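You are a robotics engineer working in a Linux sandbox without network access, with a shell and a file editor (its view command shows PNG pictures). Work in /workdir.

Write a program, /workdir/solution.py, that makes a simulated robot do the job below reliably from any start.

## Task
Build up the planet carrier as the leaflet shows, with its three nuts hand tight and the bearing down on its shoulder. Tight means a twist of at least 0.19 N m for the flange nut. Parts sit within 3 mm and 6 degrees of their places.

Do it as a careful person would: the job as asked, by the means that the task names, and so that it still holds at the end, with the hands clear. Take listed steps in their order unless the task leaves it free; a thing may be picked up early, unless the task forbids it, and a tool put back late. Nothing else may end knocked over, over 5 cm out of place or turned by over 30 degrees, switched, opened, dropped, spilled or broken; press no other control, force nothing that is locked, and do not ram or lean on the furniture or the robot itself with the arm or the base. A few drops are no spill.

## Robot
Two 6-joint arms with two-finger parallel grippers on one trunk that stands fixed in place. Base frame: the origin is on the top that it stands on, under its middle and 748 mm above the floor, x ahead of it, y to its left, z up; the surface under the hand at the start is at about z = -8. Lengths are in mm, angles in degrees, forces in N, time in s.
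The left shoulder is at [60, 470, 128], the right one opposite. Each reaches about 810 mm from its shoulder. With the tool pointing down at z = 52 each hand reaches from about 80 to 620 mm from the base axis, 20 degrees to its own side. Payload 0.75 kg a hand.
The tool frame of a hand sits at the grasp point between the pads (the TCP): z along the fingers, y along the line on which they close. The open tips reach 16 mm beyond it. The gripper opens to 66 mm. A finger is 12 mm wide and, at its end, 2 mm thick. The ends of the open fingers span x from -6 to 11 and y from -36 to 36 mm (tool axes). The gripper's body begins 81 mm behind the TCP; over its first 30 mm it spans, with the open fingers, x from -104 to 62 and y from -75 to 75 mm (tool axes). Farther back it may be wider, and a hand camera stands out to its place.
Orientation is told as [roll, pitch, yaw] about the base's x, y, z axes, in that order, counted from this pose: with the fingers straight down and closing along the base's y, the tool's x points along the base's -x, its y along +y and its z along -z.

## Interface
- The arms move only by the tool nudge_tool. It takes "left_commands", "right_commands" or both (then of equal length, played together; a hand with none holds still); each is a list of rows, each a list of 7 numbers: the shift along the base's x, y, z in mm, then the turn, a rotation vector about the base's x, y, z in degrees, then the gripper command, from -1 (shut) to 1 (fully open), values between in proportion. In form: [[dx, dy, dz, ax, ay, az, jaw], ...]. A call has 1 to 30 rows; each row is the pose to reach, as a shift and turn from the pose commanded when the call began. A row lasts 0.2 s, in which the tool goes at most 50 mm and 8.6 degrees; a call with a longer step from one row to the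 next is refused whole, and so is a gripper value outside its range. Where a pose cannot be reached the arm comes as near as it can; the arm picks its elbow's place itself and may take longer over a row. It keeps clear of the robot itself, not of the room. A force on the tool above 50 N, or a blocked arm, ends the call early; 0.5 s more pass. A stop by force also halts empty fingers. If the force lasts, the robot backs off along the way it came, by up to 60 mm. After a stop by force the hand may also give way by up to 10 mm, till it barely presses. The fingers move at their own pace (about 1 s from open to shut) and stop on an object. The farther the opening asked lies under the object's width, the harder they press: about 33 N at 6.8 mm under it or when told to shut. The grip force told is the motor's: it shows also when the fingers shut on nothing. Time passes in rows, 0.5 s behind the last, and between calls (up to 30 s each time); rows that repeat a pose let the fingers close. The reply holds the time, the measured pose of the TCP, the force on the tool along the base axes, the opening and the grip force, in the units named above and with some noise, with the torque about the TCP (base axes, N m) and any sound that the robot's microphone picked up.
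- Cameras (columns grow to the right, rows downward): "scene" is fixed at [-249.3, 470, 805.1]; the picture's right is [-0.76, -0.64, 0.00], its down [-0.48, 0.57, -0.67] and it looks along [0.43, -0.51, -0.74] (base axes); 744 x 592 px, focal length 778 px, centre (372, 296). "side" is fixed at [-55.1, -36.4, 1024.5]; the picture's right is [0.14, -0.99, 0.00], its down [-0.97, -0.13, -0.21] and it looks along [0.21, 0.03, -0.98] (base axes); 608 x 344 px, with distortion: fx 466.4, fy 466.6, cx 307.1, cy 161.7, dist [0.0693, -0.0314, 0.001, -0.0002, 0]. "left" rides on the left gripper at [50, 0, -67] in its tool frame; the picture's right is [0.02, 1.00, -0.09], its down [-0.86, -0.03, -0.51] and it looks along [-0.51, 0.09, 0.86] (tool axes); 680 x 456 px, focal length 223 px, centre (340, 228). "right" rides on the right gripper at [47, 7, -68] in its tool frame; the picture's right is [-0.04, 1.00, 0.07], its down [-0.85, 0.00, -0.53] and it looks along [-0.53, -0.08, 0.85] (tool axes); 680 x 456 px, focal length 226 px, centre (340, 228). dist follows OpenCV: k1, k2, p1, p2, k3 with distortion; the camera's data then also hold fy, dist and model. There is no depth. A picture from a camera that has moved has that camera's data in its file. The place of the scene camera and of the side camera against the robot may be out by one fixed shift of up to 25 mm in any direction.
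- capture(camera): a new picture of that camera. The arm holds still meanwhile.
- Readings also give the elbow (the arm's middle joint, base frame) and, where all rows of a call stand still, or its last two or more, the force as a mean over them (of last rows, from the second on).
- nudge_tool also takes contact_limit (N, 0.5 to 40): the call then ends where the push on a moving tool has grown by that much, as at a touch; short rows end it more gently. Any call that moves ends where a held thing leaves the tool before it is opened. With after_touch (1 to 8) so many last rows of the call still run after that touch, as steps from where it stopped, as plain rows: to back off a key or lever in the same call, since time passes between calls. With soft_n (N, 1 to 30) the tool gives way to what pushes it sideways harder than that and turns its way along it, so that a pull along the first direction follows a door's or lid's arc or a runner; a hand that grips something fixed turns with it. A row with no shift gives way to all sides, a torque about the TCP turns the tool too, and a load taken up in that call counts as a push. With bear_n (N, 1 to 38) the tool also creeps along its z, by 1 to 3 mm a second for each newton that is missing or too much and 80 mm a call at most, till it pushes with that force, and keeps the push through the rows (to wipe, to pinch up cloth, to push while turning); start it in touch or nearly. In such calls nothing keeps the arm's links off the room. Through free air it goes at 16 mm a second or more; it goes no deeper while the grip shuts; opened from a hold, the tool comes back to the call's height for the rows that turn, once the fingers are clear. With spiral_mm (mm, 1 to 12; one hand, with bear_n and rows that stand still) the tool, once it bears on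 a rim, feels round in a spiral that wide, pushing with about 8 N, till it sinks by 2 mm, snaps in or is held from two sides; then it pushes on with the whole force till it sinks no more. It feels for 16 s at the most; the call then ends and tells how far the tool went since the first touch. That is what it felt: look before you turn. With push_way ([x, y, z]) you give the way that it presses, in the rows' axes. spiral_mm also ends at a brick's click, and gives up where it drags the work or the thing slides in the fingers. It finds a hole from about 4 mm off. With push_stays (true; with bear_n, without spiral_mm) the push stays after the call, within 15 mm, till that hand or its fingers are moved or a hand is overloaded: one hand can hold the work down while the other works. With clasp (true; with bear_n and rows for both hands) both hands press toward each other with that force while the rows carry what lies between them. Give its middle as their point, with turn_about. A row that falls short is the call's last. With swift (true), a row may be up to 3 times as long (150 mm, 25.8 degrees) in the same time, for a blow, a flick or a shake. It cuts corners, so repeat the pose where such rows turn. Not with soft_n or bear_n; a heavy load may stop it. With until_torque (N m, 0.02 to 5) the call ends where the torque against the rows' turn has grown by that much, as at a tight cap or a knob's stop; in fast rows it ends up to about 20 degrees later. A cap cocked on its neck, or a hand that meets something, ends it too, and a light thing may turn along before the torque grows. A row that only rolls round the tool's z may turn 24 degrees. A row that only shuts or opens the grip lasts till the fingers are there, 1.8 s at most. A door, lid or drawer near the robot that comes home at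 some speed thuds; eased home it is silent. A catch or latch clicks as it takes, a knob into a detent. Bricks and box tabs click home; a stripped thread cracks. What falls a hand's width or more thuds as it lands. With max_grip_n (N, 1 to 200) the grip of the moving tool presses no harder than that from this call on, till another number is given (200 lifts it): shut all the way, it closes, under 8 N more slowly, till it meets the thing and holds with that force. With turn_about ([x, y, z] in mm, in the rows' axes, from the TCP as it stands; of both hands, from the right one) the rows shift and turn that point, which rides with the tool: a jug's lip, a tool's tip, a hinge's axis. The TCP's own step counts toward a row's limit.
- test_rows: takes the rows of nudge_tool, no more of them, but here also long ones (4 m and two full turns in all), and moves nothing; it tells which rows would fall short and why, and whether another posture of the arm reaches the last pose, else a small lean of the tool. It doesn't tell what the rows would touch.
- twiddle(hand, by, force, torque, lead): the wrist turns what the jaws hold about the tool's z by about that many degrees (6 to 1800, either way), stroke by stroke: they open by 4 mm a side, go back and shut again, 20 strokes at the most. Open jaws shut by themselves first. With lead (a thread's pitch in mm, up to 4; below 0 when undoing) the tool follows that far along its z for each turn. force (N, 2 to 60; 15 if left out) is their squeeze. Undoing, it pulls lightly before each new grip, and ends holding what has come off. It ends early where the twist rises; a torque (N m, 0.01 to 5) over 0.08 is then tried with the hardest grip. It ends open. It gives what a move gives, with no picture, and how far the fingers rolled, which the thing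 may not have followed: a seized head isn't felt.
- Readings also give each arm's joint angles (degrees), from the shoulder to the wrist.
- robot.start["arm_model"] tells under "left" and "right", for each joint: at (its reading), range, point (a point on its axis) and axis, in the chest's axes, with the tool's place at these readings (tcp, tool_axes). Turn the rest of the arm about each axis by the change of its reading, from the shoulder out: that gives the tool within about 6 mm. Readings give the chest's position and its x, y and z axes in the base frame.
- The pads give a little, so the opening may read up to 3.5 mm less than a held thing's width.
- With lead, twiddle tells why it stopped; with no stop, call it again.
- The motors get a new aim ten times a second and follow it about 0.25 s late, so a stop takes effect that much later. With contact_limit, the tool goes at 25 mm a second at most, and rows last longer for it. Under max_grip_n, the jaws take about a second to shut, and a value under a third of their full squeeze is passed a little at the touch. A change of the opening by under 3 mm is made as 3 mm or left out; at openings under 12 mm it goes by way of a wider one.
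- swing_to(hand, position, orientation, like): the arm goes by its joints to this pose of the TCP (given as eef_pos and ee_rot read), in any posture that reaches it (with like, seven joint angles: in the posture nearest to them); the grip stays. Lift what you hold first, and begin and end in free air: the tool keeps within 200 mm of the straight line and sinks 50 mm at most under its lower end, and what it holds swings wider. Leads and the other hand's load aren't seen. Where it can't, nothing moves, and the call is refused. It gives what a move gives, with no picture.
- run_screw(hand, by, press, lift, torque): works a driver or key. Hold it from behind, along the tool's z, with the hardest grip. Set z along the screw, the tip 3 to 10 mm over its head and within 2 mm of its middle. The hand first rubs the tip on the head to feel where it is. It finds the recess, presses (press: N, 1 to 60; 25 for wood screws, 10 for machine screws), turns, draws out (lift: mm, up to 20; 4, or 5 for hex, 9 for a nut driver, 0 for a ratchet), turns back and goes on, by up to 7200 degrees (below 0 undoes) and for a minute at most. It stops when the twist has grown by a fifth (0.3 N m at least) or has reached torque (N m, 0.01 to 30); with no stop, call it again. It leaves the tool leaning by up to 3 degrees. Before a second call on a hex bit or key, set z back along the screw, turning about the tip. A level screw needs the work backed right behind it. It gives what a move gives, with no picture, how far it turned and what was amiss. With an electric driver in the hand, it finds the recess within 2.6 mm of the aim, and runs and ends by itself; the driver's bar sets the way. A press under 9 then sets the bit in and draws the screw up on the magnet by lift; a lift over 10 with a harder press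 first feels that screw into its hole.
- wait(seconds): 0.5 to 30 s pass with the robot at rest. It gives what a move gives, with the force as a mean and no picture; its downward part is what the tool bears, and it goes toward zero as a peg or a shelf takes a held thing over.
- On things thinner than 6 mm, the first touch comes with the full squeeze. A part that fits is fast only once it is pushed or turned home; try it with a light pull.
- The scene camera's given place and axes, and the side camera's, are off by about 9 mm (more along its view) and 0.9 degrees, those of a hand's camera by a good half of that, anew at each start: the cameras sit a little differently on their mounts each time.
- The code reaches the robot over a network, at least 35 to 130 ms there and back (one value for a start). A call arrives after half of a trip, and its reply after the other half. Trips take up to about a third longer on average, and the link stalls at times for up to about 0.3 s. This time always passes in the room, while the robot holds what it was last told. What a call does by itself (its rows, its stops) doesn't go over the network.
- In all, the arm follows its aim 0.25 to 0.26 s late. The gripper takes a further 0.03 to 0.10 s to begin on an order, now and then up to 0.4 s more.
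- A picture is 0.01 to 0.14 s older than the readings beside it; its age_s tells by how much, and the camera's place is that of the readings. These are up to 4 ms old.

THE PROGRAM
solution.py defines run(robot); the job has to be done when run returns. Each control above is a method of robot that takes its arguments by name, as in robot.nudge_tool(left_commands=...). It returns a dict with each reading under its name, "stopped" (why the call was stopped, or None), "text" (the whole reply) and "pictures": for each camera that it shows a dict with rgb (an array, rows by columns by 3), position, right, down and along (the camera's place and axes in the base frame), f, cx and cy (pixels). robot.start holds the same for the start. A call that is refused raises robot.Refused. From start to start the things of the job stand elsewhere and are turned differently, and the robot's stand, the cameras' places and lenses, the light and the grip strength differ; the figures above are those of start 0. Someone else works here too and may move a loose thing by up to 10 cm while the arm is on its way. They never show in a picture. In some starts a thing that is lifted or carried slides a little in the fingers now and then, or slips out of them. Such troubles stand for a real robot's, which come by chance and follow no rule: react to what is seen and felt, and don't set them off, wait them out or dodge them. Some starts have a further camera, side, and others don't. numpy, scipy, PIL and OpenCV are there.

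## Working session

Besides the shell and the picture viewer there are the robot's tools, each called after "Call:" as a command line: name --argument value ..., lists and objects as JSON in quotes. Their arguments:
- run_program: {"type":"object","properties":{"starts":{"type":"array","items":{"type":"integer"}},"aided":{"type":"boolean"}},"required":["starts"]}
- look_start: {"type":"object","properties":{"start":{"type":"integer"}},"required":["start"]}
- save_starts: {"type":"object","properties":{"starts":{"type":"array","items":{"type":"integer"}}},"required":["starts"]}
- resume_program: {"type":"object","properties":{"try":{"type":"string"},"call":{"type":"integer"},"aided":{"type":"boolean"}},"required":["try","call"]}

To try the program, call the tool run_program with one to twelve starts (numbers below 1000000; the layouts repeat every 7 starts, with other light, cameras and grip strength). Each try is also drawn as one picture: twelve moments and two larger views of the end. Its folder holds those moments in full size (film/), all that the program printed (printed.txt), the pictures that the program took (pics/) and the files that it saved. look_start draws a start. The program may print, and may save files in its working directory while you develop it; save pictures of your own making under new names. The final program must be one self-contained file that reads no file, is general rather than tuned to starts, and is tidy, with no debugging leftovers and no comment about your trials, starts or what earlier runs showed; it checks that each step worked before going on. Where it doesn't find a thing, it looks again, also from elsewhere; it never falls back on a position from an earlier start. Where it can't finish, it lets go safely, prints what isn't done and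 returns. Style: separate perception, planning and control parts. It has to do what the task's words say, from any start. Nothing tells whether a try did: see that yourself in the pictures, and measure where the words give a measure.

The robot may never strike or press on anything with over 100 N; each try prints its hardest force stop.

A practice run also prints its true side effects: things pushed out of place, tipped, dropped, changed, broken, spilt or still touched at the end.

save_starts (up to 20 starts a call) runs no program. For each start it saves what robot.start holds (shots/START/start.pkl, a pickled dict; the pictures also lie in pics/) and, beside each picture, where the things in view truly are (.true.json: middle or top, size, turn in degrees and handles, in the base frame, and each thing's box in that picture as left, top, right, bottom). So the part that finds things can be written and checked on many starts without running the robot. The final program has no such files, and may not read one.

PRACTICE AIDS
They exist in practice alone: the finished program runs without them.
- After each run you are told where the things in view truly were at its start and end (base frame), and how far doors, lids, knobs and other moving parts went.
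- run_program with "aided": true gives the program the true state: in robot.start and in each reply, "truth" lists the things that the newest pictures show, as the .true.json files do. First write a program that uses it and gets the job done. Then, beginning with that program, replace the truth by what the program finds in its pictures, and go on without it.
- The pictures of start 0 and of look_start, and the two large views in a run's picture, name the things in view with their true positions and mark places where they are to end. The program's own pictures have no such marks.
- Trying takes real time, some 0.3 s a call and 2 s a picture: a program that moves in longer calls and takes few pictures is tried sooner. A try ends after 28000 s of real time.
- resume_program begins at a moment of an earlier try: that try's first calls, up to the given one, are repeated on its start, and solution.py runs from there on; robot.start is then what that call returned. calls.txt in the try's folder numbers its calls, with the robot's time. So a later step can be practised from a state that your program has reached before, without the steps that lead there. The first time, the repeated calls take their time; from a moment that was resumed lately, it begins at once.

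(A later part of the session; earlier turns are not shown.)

Call:
run_program --starts '[36,42,43,45,46,47,48,51]' --aided true

```text
start 36: the program ran to its end; ended at 1992 s after 1558 calls; force stops 0; side effects: none; picture: runs/025_start36/film.png
truly, at the start (base frame, mm): planet pin middle [77.0, 27.0, 17.0], turned -42.0 degrees; flanged bush middle [149.0, 44.0, 8.0], turned -101.0 degrees; planet gear middle [273.0, 51.0, 7.0], turned -43.0 degrees; planet pin middle [197.0, 217.0, 17.0], turned -94.0 degrees; flanged bush middle [104.0, 110.0, 8.0], turned -68.0 degrees; planet gear middle [281.0, 183.0, 7.0], turned -81.0 degrees; planet pin middle [39.0, 90.0, 17.0], turned -62.0 degrees; flanged bush middle [7.0, 217.0, 8.0], turned -81.0 degrees; planet gear middle [178.0, 269.0, 7.0], turned -17.0 degrees; carrier cover middle [295.0, -251.0, 15.0], turned -59.0 degrees; blue-sealed bearing middle [216.0, -459.0, 2.0], turned -51.0 degrees; flange nut middle [54.0, -96.0, 2.0], turned -101.0 degrees; flange nut middle [33.0, -261.0, 2.0], turned -54.0 degrees; flange nut middle [120.0, -237.0, 2.0], turned -95.0 degrees; leaflet middle [522.0, -101.0, 127.0], turned -92.0 degrees; planet carrier middle [230.0, -57.0, 25.0], turned -105.0 degrees
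truly, at the end (base frame, mm): planet pin middle [195.0, -73.0, 18.0], turned -94.0 degrees; flanged bush middle [249.0, -112.0, 21.0], turned -166.0 degrees; planet gear middle [249.0, -112.0, 23.0], turned 124.0 degrees; planet pin middle [249.0, -112.0, 18.0], turned -22.0 degrees; flanged bush middle [257.0, -46.0, 21.0], turned -54.0 degrees; planet gear middle [257.0, -45.0, 23.0], turned -65.0 degrees; planet pin middle [257.0, -46.0, 18.0], turned -159.0 degrees; flanged bush middle [195.0, -73.0, 21.0], turned 102.0 degrees; planet gear middle [195.0, -73.0, 23.0], turned 127.0 degrees; carrier cover middle [233.0, -77.0, 53.0], turned -36.0 degrees; blue-sealed bearing middle [233.0, -77.0, 61.0], turned 15.0 degrees; flange nut middle [204.0, -117.0, 46.0], turned -48.0 degrees; flange nut middle [214.0, -32.0, 46.0], turned 129.0 degrees; flange nut middle [283.0, -82.0, 46.0], turned 10.0 degrees; planet carrier middle [234.0, -77.0, 25.0], turned -156.0 degrees; leaflet middle [522.0, -101.0, 127.0], turned -92.0 degrees
154 help pin 0
258 help pin 0
tamp gear 12.4
tamp gear 14.9
tamp gear 17.2
twist 0.32
twist 0.23
1180 the carrier has moved
twist 0.29
1256 help nut 0
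twist 0.22
tamp bearing 0.4
The carrier is built up.

start 42: the program ran to its end; ended at 1575 s after 1345 calls; force stops 0; side effects: none; picture: runs/025_start42/film.png
truly, at the start (base frame, mm): planet pin middle [13.0, 131.0, 15.0], turned -48.0 degrees; flanged bush middle [65.0, 132.0, 6.0], turned -73.0 degrees; planet gear middle [268.0, 180.0, 4.0], turned -90.0 degrees; planet pin middle [25.0, 200.0, 15.0], turned -117.0 degrees; flanged bush middle [164.0, 147.0, 6.0], turned -113.0 degrees; planet gear middle [240.0, 276.0, 4.0], turned -117.0 degrees; planet pin middle [83.0, 243.0, 15.0], turned -98.0 degrees; flanged bush middle [142.0, 235.0, 6.0], turned -108.0 degrees; planet gear middle [272.0, 342.0, 4.0], turned -28.0 degrees; carrier cover middle [206.0, -212.0, 13.0], turned -66.0 degrees; blue-sealed bearing middle [185.0, -370.0, -1.0], turned -119.0 degrees; flange nut middle [17.0, -185.0, -1.0], turned -105.0 degrees; flange nut middle [71.0, -242.0, -1.0], turned -97.0 degrees; flange nut middle [68.0, -292.0, -1.0], turned -85.0 degrees; leaflet middle [485.0, 49.0, 129.0], turned -82.0 degrees; planet carrier middle [183.0, -40.0, 25.0], turned -130.0 degrees
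truly, at the end (base frame, mm): planet pin middle [141.0, -61.0, 18.0], turned 45.0 degrees; flanged bush middle [194.0, -6.0, 21.0], turned -62.0 degrees; planet gear middle [215.0, -80.0, 22.0], turned -148.0 degrees; planet pin middle [215.0, -80.0, 18.0], turned -89.0 degrees; flanged bush middle [215.0, -80.0, 21.0], turned -170.0 degrees; planet gear middle [194.0, -6.0, 22.0], turned -94.0 degrees; planet pin middle [194.0, -6.0, 18.0], turned -82.0 degrees; flanged bush middle [141.0, -61.0, 21.0], turned -120.0 degrees; planet gear middle [141.0, -61.0, 22.0], turned -50.0 degrees; carrier cover middle [183.0, -48.0, 56.0], turned -14.0 degrees; blue-sealed bearing middle [183.0, -48.0, 66.0], turned -83.0 degrees; flange nut middle [237.0, -34.0, 49.0], turned -147.0 degrees; flange nut middle [143.0, -10.0, 49.0], turned -145.0 degrees; flange nut middle [170.0, -103.0, 49.0], turned -86.0 degrees; planet carrier middle [183.0, -49.0, 25.0], turned -134.0 degrees; leaflet middle [485.0, 49.0, 129.0], turned -82.0 degrees
tamp gear 20.5
tamp gear 19.2
634 the gear is gone
tamp gear 17.7
twist 0.33
twist 0.3
twist 0.29
tamp bearing 13.2
The carrier is built up.

start 43: the program ran to its end; ended at 2027 s after 1628 calls; force stops 0; side effects: none; picture: runs/025_start43/film.png
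truly, at the start (base frame, mm): planet pin middle [77.0, 27.0, 17.0], turned -42.0 degrees; flanged bush middle [149.0, 44.0, 8.0], turned -101.0 degrees; planet gear middle [273.0, 51.0, 7.0], turned -43.0 degrees; planet pin middle [197.0, 217.0, 17.0], turned -94.0 degrees; flanged bush middle [104.0, 110.0, 8.0], turned -68.0 degrees; planet gear middle [281.0, 183.0, 7.0], turned -81.0 degrees; planet pin middle [39.0, 90.0, 17.0], turned -62.0 degrees; flanged bush middle [7.0, 217.0, 8.0], turned -81.0 degrees; planet gear middle [178.0, 269.0, 7.0], turned -17.0 degrees; carrier cover middle [295.0, -251.0, 15.0], turned -59.0 degrees; blue-sealed bearing middle [216.0, -459.0, 2.0], turned -51.0 degrees; flange nut middle [54.0, -96.0, 2.0], turned -101.0 degrees; flange nut middle [33.0, -261.0, 2.0], turned -54.0 degrees; flange nut middle [120.0, -237.0, 2.0], turned -95.0 degrees; leaflet middle [522.0, -101.0, 127.0], turned -92.0 degrees; planet carrier middle [230.0, -57.0, 25.0], turned -105.0 degrees
truly, at the end (base frame, mm): planet pin middle [203.0, -84.0, 18.0], turned -43.0 degrees; flanged bush middle [268.0, -66.0, 21.0], turned -116.0 degrees; planet gear middle [269.0, -65.0, 23.0], turned 178.0 degrees; planet pin middle [269.0, -66.0, 18.0], turned 33.0 degrees; flanged bush middle [221.0, -19.0, 21.0], turned -2.0 degrees; planet gear middle [221.0, -19.0, 23.0], turned -13.0 degrees; planet pin middle [221.0, -19.0, 18.0], turned -126.0 degrees; flanged bush middle [203.0, -84.0, 21.0], turned 156.0 degrees; planet gear middle [203.0, -84.0, 23.0], turned 178.0 degrees; carrier cover middle [231.0, -56.0, 53.0], turned 15.0 degrees; blue-sealed bearing middle [231.0, -56.0, 61.0], turned 14.0 degrees; flange nut middle [244.0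, -103.0, 46.0], turned -123.0 degrees; flange nut middle [183.0, -43.0, 46.0], turned 175.0 degrees; flange nut middle [266.0, -21.0, 46.0], turned 58.0 degrees; planet carrier middle [231.0, -56.0, 25.0], turned -105.0 degrees; leaflet middle [522.0, -101.0, 127.0], turned -92.0 degrees
154 help pin 0
268 help pin 0
623 the gear is not on its seat
640 the gear is not on its seat
657 the gear is not on its seat
674 the gear is not on its seat
691 the gear is not on its seat
tamp gear 18.2
tamp gear 15.5
tamp gear 17.3
1014 retry nut
twist 0.29
twist 0.31
1324 help nut 0
twist 0.35
tamp bearing -0.0
The carrier is built up.

start 45: the program ran to its end; ended at 1595 s after 1258 calls; force stops 0; side effects: none; picture: runs/025_start45/film.png
truly, at the start (base frame, mm): planet pin middle [206.0, 202.0, 16.0], turned -106.0 degrees; flanged bush middle [77.0, 130.0, 7.0], turned -111.0 degrees; planet gear middle [242.0, 130.0, 6.0], turned -89.0 degrees; planet pin middle [38.0, 158.0, 16.0], turned -100.0 degrees; flanged bush middle [118.0, 213.0, 7.0], turned -64.0 degrees; planet gear middle [277.0, 230.0, 6.0], turned -96.0 degrees; planet pin middle [87.0, 299.0, 16.0], turned -85.0 degrees; flanged bush middle [315.0, 282.0, 7.0], turned -97.0 degrees; planet gear middle [236.0, 326.0, 6.0], turned -74.0 degrees; carrier cover middle [188.0, -174.0, 14.0], turned -88.0 degrees; blue-sealed bearing middle [209.0, -387.0, 1.0], turned -74.0 degrees; flange nut middle [53.0, -119.0, 2.0], turned -112.0 degrees; flange nut middle [-4.0, -199.0, 2.0], turned -67.0 degrees; flange nut middle [55.0, -308.0, 2.0], turned -83.0 degrees; leaflet middle [462.0, -23.0, 136.0], turned -80.0 degrees; planet carrier middle [201.0, -19.0, 24.0], turned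 -67.0 degrees
truly, at the end (base frame, mm): planet pin middle [239.0, -5.0, 18.0], turned -112.0 degrees; flanged bush middle [239.0, -5.0, 20.0], turned -120.0 degrees; planet gear middle [238.0, -5.0, 22.0], turned -102.0 degrees; planet pin middle [173.0, 4.0, 18.0], turned -149.0 degrees; flanged bush middle [173.0, 4.0, 20.0], turned -91.0 degrees; planet gear middle [173.0, 3.0, 22.0], turned 9.0 degrees; planet pin middle [198.0, -57.0, 18.0], turned -34.0 degrees; flanged bush middle [198.0, -57.0, 20.0], turned 56.0 degrees; planet gear middle [198.0, -58.0, 22.0], turned -46.0 degrees; carrier cover middle [203.0, -20.0, 51.0], turned -68.0 degrees; blue-sealed bearing middle [203.0, -20.0, 59.0], turned -22.0 degrees; flange nut middle [210.0, 29.0, 45.0], turned 104.0 degrees; flange nut middle [159.0, -38.0, 45.0], turned 103.0 degrees; flange nut middle [242.0, -49.0, 45.0], turned -138.0 degrees; planet carrier middle [203.0, -19.0, 24.0], turned -68.0 degrees; leaflet middle [462.0, -23.0, 136.0], turned -80.0 degrees
twist 0.29
twist 0.3
twist 0.32
tamp bearing 11.3
The carrier is built up.

start 46: the program ran to its end; ended at 1590 s after 1328 calls; force stops 0; side effects: none; picture: runs/025_start46/film.png
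truly, at the start (base frame, mm): planet pin middle [59.0, 129.0, 11.0], turned -76.0 degrees; flanged bush middle [20.0, 106.0, 3.0], turned -58.0 degrees; planet gear middle [215.0, 135.0, 1.0], turned -67.0 degrees; planet pin middle [66.0, 188.0, 11.0], turned -100.0 degrees; flanged bush middle [166.0, 206.0, 3.0], turned -52.0 degrees; planet gear middle [272.0, 273.0, 1.0], turned -101.0 degrees; planet pin middle [73.0, 260.0, 11.0], turned -92.0 degrees; flanged bush middle [108.0, 300.0, 3.0], turned -80.0 degrees; planet gear middle [180.0, 371.0, 1.0], turned -130.0 degrees; carrier cover middle [207.0, -210.0, 9.0], turned -81.0 degrees; blue-sealed bearing middle [316.0, -318.0, -3.0], turned -51.0 degrees; flange nut middle [132.0, -88.0, -3.0], turned -97.0 degrees; flange nut middle [21.0, -229.0, -3.0], turned -48.0 degrees; flange nut middle [56.0, -206.0, -3.0], turned -44.0 degrees; leaflet middle [457.0, 44.0, 132.0], turned -98.0 degrees; planet carrier middle [223.0, -6.0, 20.0], turned -132.0 degrees
truly, at the end (base frame, mm): planet pin middle [254.0, -31.0, 13.0], turned -85.0 degrees; flanged bush middle [187.0, -16.0, 16.0], turned 123.0 degrees; planet gear middle [254.0, -31.0, 18.0], turned -115.0 degrees; planet pin middle [233.0, 34.0, 13.0], turned -52.0 degrees; flanged bush middle [254.0, -31.0, 16.0], turned -97.0 degrees; planet gear middle [233.0, 33.0, 18.0], turned -57.0 degrees; planet pin middle [187.0, -16.0, 13.0], turned -83.0 degrees; flanged bush middle [233.0, 34.0, 16.0], turned -52.0 degrees; planet gear middle [187.0, -17.0, 18.0], turned -171.0 degrees; carrier cover middle [225.0, -4.0, 48.0], turned -12.0 degrees; blue-sealed bearing middle [225.0, -4.0, 56.0], turned -151.0 degrees; flange nut middle [272.0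, 10.0, 41.0], turned 32.0 degrees; flange nut middle [214.0, -53.0, 41.0], turned 94.0 degrees; flange nut middle [188.0, 29.0, 41.0], turned 156.0 degrees; planet carrier middle [225.0, -5.0, 20.0], turned -133.0 degrees; leaflet middle [457.0, 44.0, 132.0], turned -98.0 degrees
389 help bush 0
634 the arm stopped in row 10 (left hand): the held thing left the tool; t
twist 0.33
twist 0.31
twist 0.33
tamp bearing 11.6
The carrier is built up.

start 47: the program ran to its end; ended at 1937 s after 1610 calls; force stops 0; side effects: none; picture: runs/025_start47/film.png
truly, at the start (base frame, mm): planet pin middle [74.0, 164.0, 16.0], turned -116.0 degrees; flanged bush middle [226.0, 139.0, 6.0], turned -114.0 degrees; planet gear middle [300.0, 132.0, 5.0], turned -80.0 degrees; planet pin middle [74.0, 220.0, 16.0], turned -96.0 degrees; flanged bush middle [0.0, 213.0, 6.0], turned -68.0 degrees; planet gear middle [299.0, 252.0, 5.0], turned -86.0 degrees; planet pin middle [177.0, 230.0, 16.0], turned -98.0 degrees; flanged bush middle [74.0, 314.0, 6.0], turned -44.0 degrees; planet gear middle [178.0, 384.0, 5.0], turned -71.0 degrees; carrier cover middle [262.0, -213.0, 14.0], turned -49.0 degrees; blue-sealed bearing middle [319.0, -336.0, 0.0], turned -115.0 degrees; flange nut middle [85.0, -39.0, 0.0], turned -84.0 degrees; flange nut middle [29.0, -179.0, 0.0], turned -86.0 degrees; flange nut middle [40.0, -224.0, 0.0], turned -92.0 degrees; planet carrier middle [213.0, 14.0, 25.0], turned -95.0 degrees; leaflet middle [492.0, 93.0, 126.0], turned -81.0 degrees
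truly, at the end (base frame, mm): planet pin middle [197.0, 49.0, 18.0], turned 97.0 degrees; flanged bush middle [255.0, 5.0, 21.0], turned -121.0 degrees; planet gear middle [255.0, 5.0, 23.0], turned -74.0 degrees; planet pin middle [188.0, -24.0, 18.0], turned -67.0 degrees; flanged bush middle [197.0, 49.0, 21.0], turned -91.0 degrees; planet gear middle [197.0, 49.0, 23.0], turned -6.0 degrees; planet pin middle [256.0, 5.0, 18.0], turned -107.0 degrees; flanged bush middle [187.0, -24.0, 21.0], turned -19.0 degrees; planet gear middle [187.0, -24.0, 23.0], turned -47.0 degrees; carrier cover middle [213.0, 10.0, 55.0], turned 23.0 degrees; blue-sealed bearing middle [213.0, 9.0, 64.0], turned 158.0 degrees; flange nut middle [234.0, -40.0, 48.0], turned -74.0 degrees; flange nut middle [246.0, 53.0, 48.0], turned 42.0 degrees; flange nut middle [159.0, 17.0, 48.0], turned -135.0 degrees; planet carrier middle [213.0, 10.0, 25.0], turned -97.0 degrees; leaflet middle [492.0, 93.0, 126.0], turned -81.0 degrees
174 the arm stopped in row 6 (left hand): the held thing left the tool; th
196 help pin 90
595 retry gear
tamp gear 17.9
tamp gear 16.5
742 the arm stopped in row 6 (left hand): the held thing left the tool; th
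785 the arm stopped in row 2 (left hand): the held thing left the tool; th
tamp gear 16.0
968 help nut 0
twist 0.32
twist 0.32
1328 help nut 0
twist 0.29
tamp bearing 13.0
The carrier is built up.

start 48: the program ran to its end; ended at 1526 s after 1316 calls; force stops 0; side effects: none; picture: runs/025_start48/film.png
truly, at the start (base frame, mm): planet pin middle [73.0, 182.0, 16.0], turned -97.0 degrees; flanged bush middle [188.0, 120.0, 6.0], turned -78.0 degrees; planet gear middle [270.0, 146.0, 5.0], turned -85.0 degrees; planet pin middle [18.0, 145.0, 16.0], turned -72.0 degrees; flanged bush middle [126.0, 262.0, 6.0], turned -107.0 degrees; planet gear middle [270.0, 254.0, 5.0], turned -109.0 degrees; planet pin middle [93.0, 219.0, 16.0], turned -135.0 degrees; flanged bush middle [112.0, 324.0, 6.0], turned -75.0 degrees; planet gear middle [319.0, 343.0, 5.0], turned -48.0 degrees; carrier cover middle [248.0, -206.0, 14.0], turned -89.0 degrees; blue-sealed bearing middle [191.0, -341.0, 0.0], turned -95.0 degrees; flange nut middle [73.0, -130.0, 1.0], turned -95.0 degrees; flange nut middle [23.0, -129.0, 1.0], turned -123.0 degrees; flange nut middle [23.0, -180.0, 1.0], turned -128.0 degrees; leaflet middle [453.0, 61.0, 135.0], turned -93.0 degrees; planet carrier middle [175.0, -30.0, 24.0], turned -74.0 degrees
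truly, at the end (base frame, mm): planet pin middle [214.0, -19.0, 18.0], turned -82.0 degrees; flanged bush middle [214.0, -19.0, 20.0], turned -79.0 degrees; planet gear middle [214.0, -19.0, 22.0], turned -93.0 degrees; planet pin middle [165.0, -68.0, 18.0], turned -68.0 degrees; flanged bush middle [147.0, -1.0, 20.0], turned -140.0 degrees; planet gear middle [146.0, -1.0, 22.0], turned -45.0 degrees; planet pin middle [146.0, -1.0, 18.0], turned -157.0 degrees; flanged bush middle [165.0, -68.0, 20.0], turned -40.0 degrees; planet gear middle [165.0, -68.0, 22.0], turned 98.0 degrees; carrier cover middle [175.0, -29.0, 53.0], turned -74.0 degrees; blue-sealed bearing middle [175.0, -30.0, 61.0], turned -58.0 degrees; flange nut middle [188.0, 20.0, 46.0], turned -86.0 degrees; flange nut middle [126.0, -43.0, 46.0], turned -148.0 degrees; flange nut middle [212.0, -65.0, 46.0], turned -146.0 degrees; planet carrier middle [175.0, -30.0, 24.0], turned -75.0 degrees; leaflet middle [453.0, 61.0, 135.0], turned -93.0 degrees
509 retry gear
tamp gear 17.3
tamp gear 14.4
tamp gear 15.7
twist 0.29
twist 0.39
twist 0.29
tamp bearing -0.3
The carrier is built up.

start 51: the program ran to its end; ended at 1659 s after 1348 calls; force stops 0; side effects: none; picture: runs/025_start51/film.png
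truly, at the start (base frame, mm): planet pin middle [41.0, 150.0, 15.0], turned -67.0 degrees; flanged bush middle [128.0, 170.0, 5.0], turned -100.0 degrees; planet gear middle [232.0, 158.0, 4.0], turned -69.0 degrees; planet pin middle [62.0, 198.0, 15.0], turned -106.0 degrees; flanged bush middle [113.0, 236.0, 5.0], turned -108.0 degrees; planet gear middle [170.0, 266.0, 4.0], turned -87.0 degrees; planet pin middle [2.0, 231.0, 15.0], turned -112.0 degrees; flanged bush middle [92.0, 291.0, 5.0], turned -117.0 degrees; planet gear middle [250.0, 384.0, 4.0], turned -37.0 degrees; carrier cover middle [205.0, -234.0, 13.0], turned -73.0 degrees; blue-sealed bearing middle [270.0, -346.0, -1.0], turned -78.0 degrees; flange nut middle [8.0, -83.0, -1.0], turned -34.0 degrees; flange nut middle [24.0, -221.0, -1.0], turned -81.0 degrees; flange nut middle [76.0, -305.0, -1.0], turned -127.0 degrees; leaflet middle [417.0, 145.0, 117.0], turned -72.0 degrees; planet carrier middle [218.0, -7.0, 24.0], turned -99.0 degrees
truly, at the end (base frame, mm): planet pin middle [203.0, 31.0, 17.0], turned -26.0 degrees; flanged bush middle [259.0, -14.0, 19.0], turned -105.0 degrees; planet gear middle [259.0, -14.0, 21.0], turned -83.0 degrees; planet pin middle [259.0, -14.0, 17.0], turned -98.0 degrees; flanged bush middle [203.0, 31.0, 19.0], turned -46.0 degrees; planet gear middle [203.0, 31.0, 21.0], turned -43.0 degrees; planet pin middle [192.0, -40.0, 17.0], turned -71.0 degrees; flanged bush middle [192.0, -40.0, 19.0], turned -98.0 degrees; planet gear middle [192.0, -40.0, 21.0], turned 9.0 degrees; carrier cover middle [218.0, -8.0, 53.0], turned -98.0 degrees; blue-sealed bearing middle [218.0, -8.0, 61.0], turned 173.0 degrees; flange nut middle [237.0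, -57.0, 46.0], turned -9.0 degrees; flange nut middle [251.0, 33.0, 46.0], turned -69.0 degrees; flange nut middle [167.0, 0.0, 46.0], turned 110.0 degrees; leaflet middle [417.0, 145.0, 117.0], turned -72.0 degrees; planet carrier middle [218.0, -8.0, 24.0], turned -99.0 degrees
480 retry gear
tamp gear 11.4
twist 0.34
twist 0.36
1062 help nut 0
twist 0.3
tamp bearing 12.4
The carrier is built up.
```

```bash
cd /workdir; grep -B9 -A12 "^STOP.*torque" runs/025_start36/dbg.txt | grep -v "^--" | head -0; awk '/^TAKE.*nut/{n++} n>=1' runs/025_start36/dbg.txt | grep -B7 "tighten" | grep -v "^--\|^  press" | cut -c1-100 | head -70; grep -A3 "^ tighten" runs/025_start36/dbg.txt | grep "follow carrier"
```

```text
regrip [ 0.08 -0.22 -1.64] [ 0.14 -0.01  0.17] 15.1
 tighten -22.4 [271.1  -5.1  58.2] 17.9 0.21 0.03 15.4
 tighten -20.2 [271.1  -5.2  58.2] 18.9 0.24 0.03 15.4
 tighten -17.5 [271.2  -5.3  58.2] 17.2 0.24 0.03 15.4
 tighten -15.1 [271.4  -5.9  58.2] 24.0 0.26 0.03 15.4
 tighten -13.1 [271.3  -5.9  58.2] 24.0 0.35 0.03 15.4
regrip [ 0.62 -0.69  0.25] [-0.65 -0.71  0.88] 15.1
 tighten 106.0 [188.1 -29.2  60.4] 15.3 0.16 0.04 15.1
 tighten 108.7 [187.9 -30.8  60.3] 15.6 0.2 0.04 15.4
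 tighten 111.2 [188.  -30.7  60.2] 16.1 0.23 0.04 15.4
 tighten 112.6 [187.6 -31.5  58.2] 23.3 0.27 0.04 15.1
 tighten 115.5 [187.5 -32.2  58.1] 23.3 0.27 0.04 15.4
 tighten 117.8 [187.7 -31.9  58. ] 26.5 0.24 0.04 15.4
 tighten 119.4 [187.7 -31.8  58.1] 32.3 0.25 0.04 15.4
 tighten 122.3 [187.7 -32.2  58.2] 27.8 0.23 0.04 15.4
 tighten 124.3 [187.6 -32.   58.1] 31.7 0.25 0.04 15.4
 tighten 125.9 [187.6 -32.3  58.1] 35.9 0.26 0.04 15.4
on_seat nut -0.72 0.72 0.0
regrip [ 0.66 -0.36 -0.71] [-0.41 -1.06 -0.49] 15.1
 tighten 21.0 [188.4 -34.7  58.7] 15.2 0.27 0.05 15.4
 tighten 18.5 [188.6 -34.4  58.6] 15.6 0.28 0.05 15.4
 tighten 15.6 [189.  -34.6  58.5] 15.9 0.22 0.05 15.4
 tighten 13.9 [189.4 -34.9  57.8] 20.8 0.28 0.05 15.4
 tighten 11.5 [189.8 -35.1  57.8] 21.2 0.34 0.05 15.4
regrip [0.49 0.25 0.91] [ 0.88 -0.16 -0.13] 15.1
 tighten -53.1 [ 209.6 -111.4   60.7] 14.4 0.21 0.04 15.4
 tighten -50.5 [ 209.6 -111.1   60.6] 14.8 0.19 0.04 15.4
 tighten -48.0 [ 209.4 -110.9   60.7] 15.5 0.19 0.04 15.4
 tighten -46.0 [ 209.2 -111.1   58.3] 23.9 0.26 0.04 15.4
 tighten -43.3 [ 208.5 -111.6   58.2] 23.8 0.25 0.04 15.4
 tighten -40.2 [ 208.5 -111.    58.1] 23.6 0.19 0.04 15.4
 tighten -37.8 [ 208.5 -110.7   58.1] 29.9 0.22 0.04 15.4
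 tighten -35.0 [ 208.  -110.7   58.2] 30.1 0.2 0.04 15.4
 tighten -32.7 [ 207.9 -110.5   58.2] 31.7 0.21 0.04 15.4
 tighten -29.8 [ 207.5 -110.3   58.2] 29.6 0.19 0.04 15.4
follow carrier [-4.37  4.23 -0.16] -7.3 0.79 0.79
follow carrier [-3.66 -7.34 -0.13] 60.0 0.26 0.26
follow carrier [-0.81 -7.35  0.2 ] -6.4 0.45 0.45
follow carrier [ 8.87 -4.96 -0.19] -16.1 0.71 0.71
```

```bash
cd /workdir; L=$(grep -n "FAILURE 623" runs/025_start43/dbg.txt | cut -d: -f1); sed -n "$((L-16)),$((L+22))p" runs/025_start43/dbg.txt | cut -c1-100
```

```text
follow gear [-0.11  0.11  0.  ] 0.1 0.84 0.84
shut [ 0.31  0.34 -1.84] -1.0445939222312575
follow gear [ 0.53  0.12 -0.07] -0.1 0.78 0.78
hold gear [-0.12 -0.05  0.22] [ 0.02  0.01 -0.04] 0.68 0.68
follow carrier [ 0.04 -0.14 -0.09] -0.2 0.81 0.81
hold gear [-0.01  0.04 -0.02] [ 0.01  0.01 -0.06] 0.64 0.64
follow carrier [0.02 0.07 0.21] 0.0 0.78 0.78
above 609 [ 0.85 -0.1   0.32] [63. 27. 86. -4. 69.  0.]
entered [ 0.23  0.03 -2.16] 5.4
  press [0.1 0.5 0. ] 2.4 6.0 46.1
  press [ 0.1  0.7 -0.4] 5.6 11.1 46.1
pressed 18.2
follow carrier [-0.27  0.06  0.13] 0.1 0.77 0.77
on_seat gear 18.13 0.68 0.2
follow carrier [ 0.09 -0.16 -0.22] -0.1 0.74 0.74
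on_seat gear 18.34 0.75 0.1
FAILURE 623 the gear is not on its seat
refresh carrier [ 0.38  0.29 -0.4 ] 3 0.64
on_seat gear 17.57 0.77 0.3
follow carrier [-0.11 -0.3   0.33] -0.0 0.78 0.78
on_seat gear 18.25 0.79 0.1
FAILURE 640 the gear is not on its seat
refresh carrier [ 0.08  0.26 -0.17] 3 0.66
on_seat gear 17.21 0.77 0.2
follow carrier [-0.43 -0.29  0.2 ] -0.1 0.77 0.77
on_seat gear 18.4 0.79 0.1
FAILURE 657 the gear is not on its seat
refresh carrier [ 0.43  0.29 -0.38] 3 0.64
on_seat gear 17.56 0.76 0.3
follow carrier [-0.43 -0.12  0.57] -0.0 0.78 0.78
on_seat gear 18.36 0.8 0.1
FAILURE 674 the gear is not on its seat
refresh carrier [ 0.33  0.13 -0.43] 3 0.65
on_seat gear 17.2 0.76 0.3
follow carrier [-0.19 -0.17  0.34] -0.1 0.77 0.77
on_seat gear 18.39 0.77 0.1
FAILURE 691 the gear is not on its seat
refresh carrier [ 0.36  0.08 -0.22] 3 0.65
on_seat gear 17.37 0.77 0.2
```

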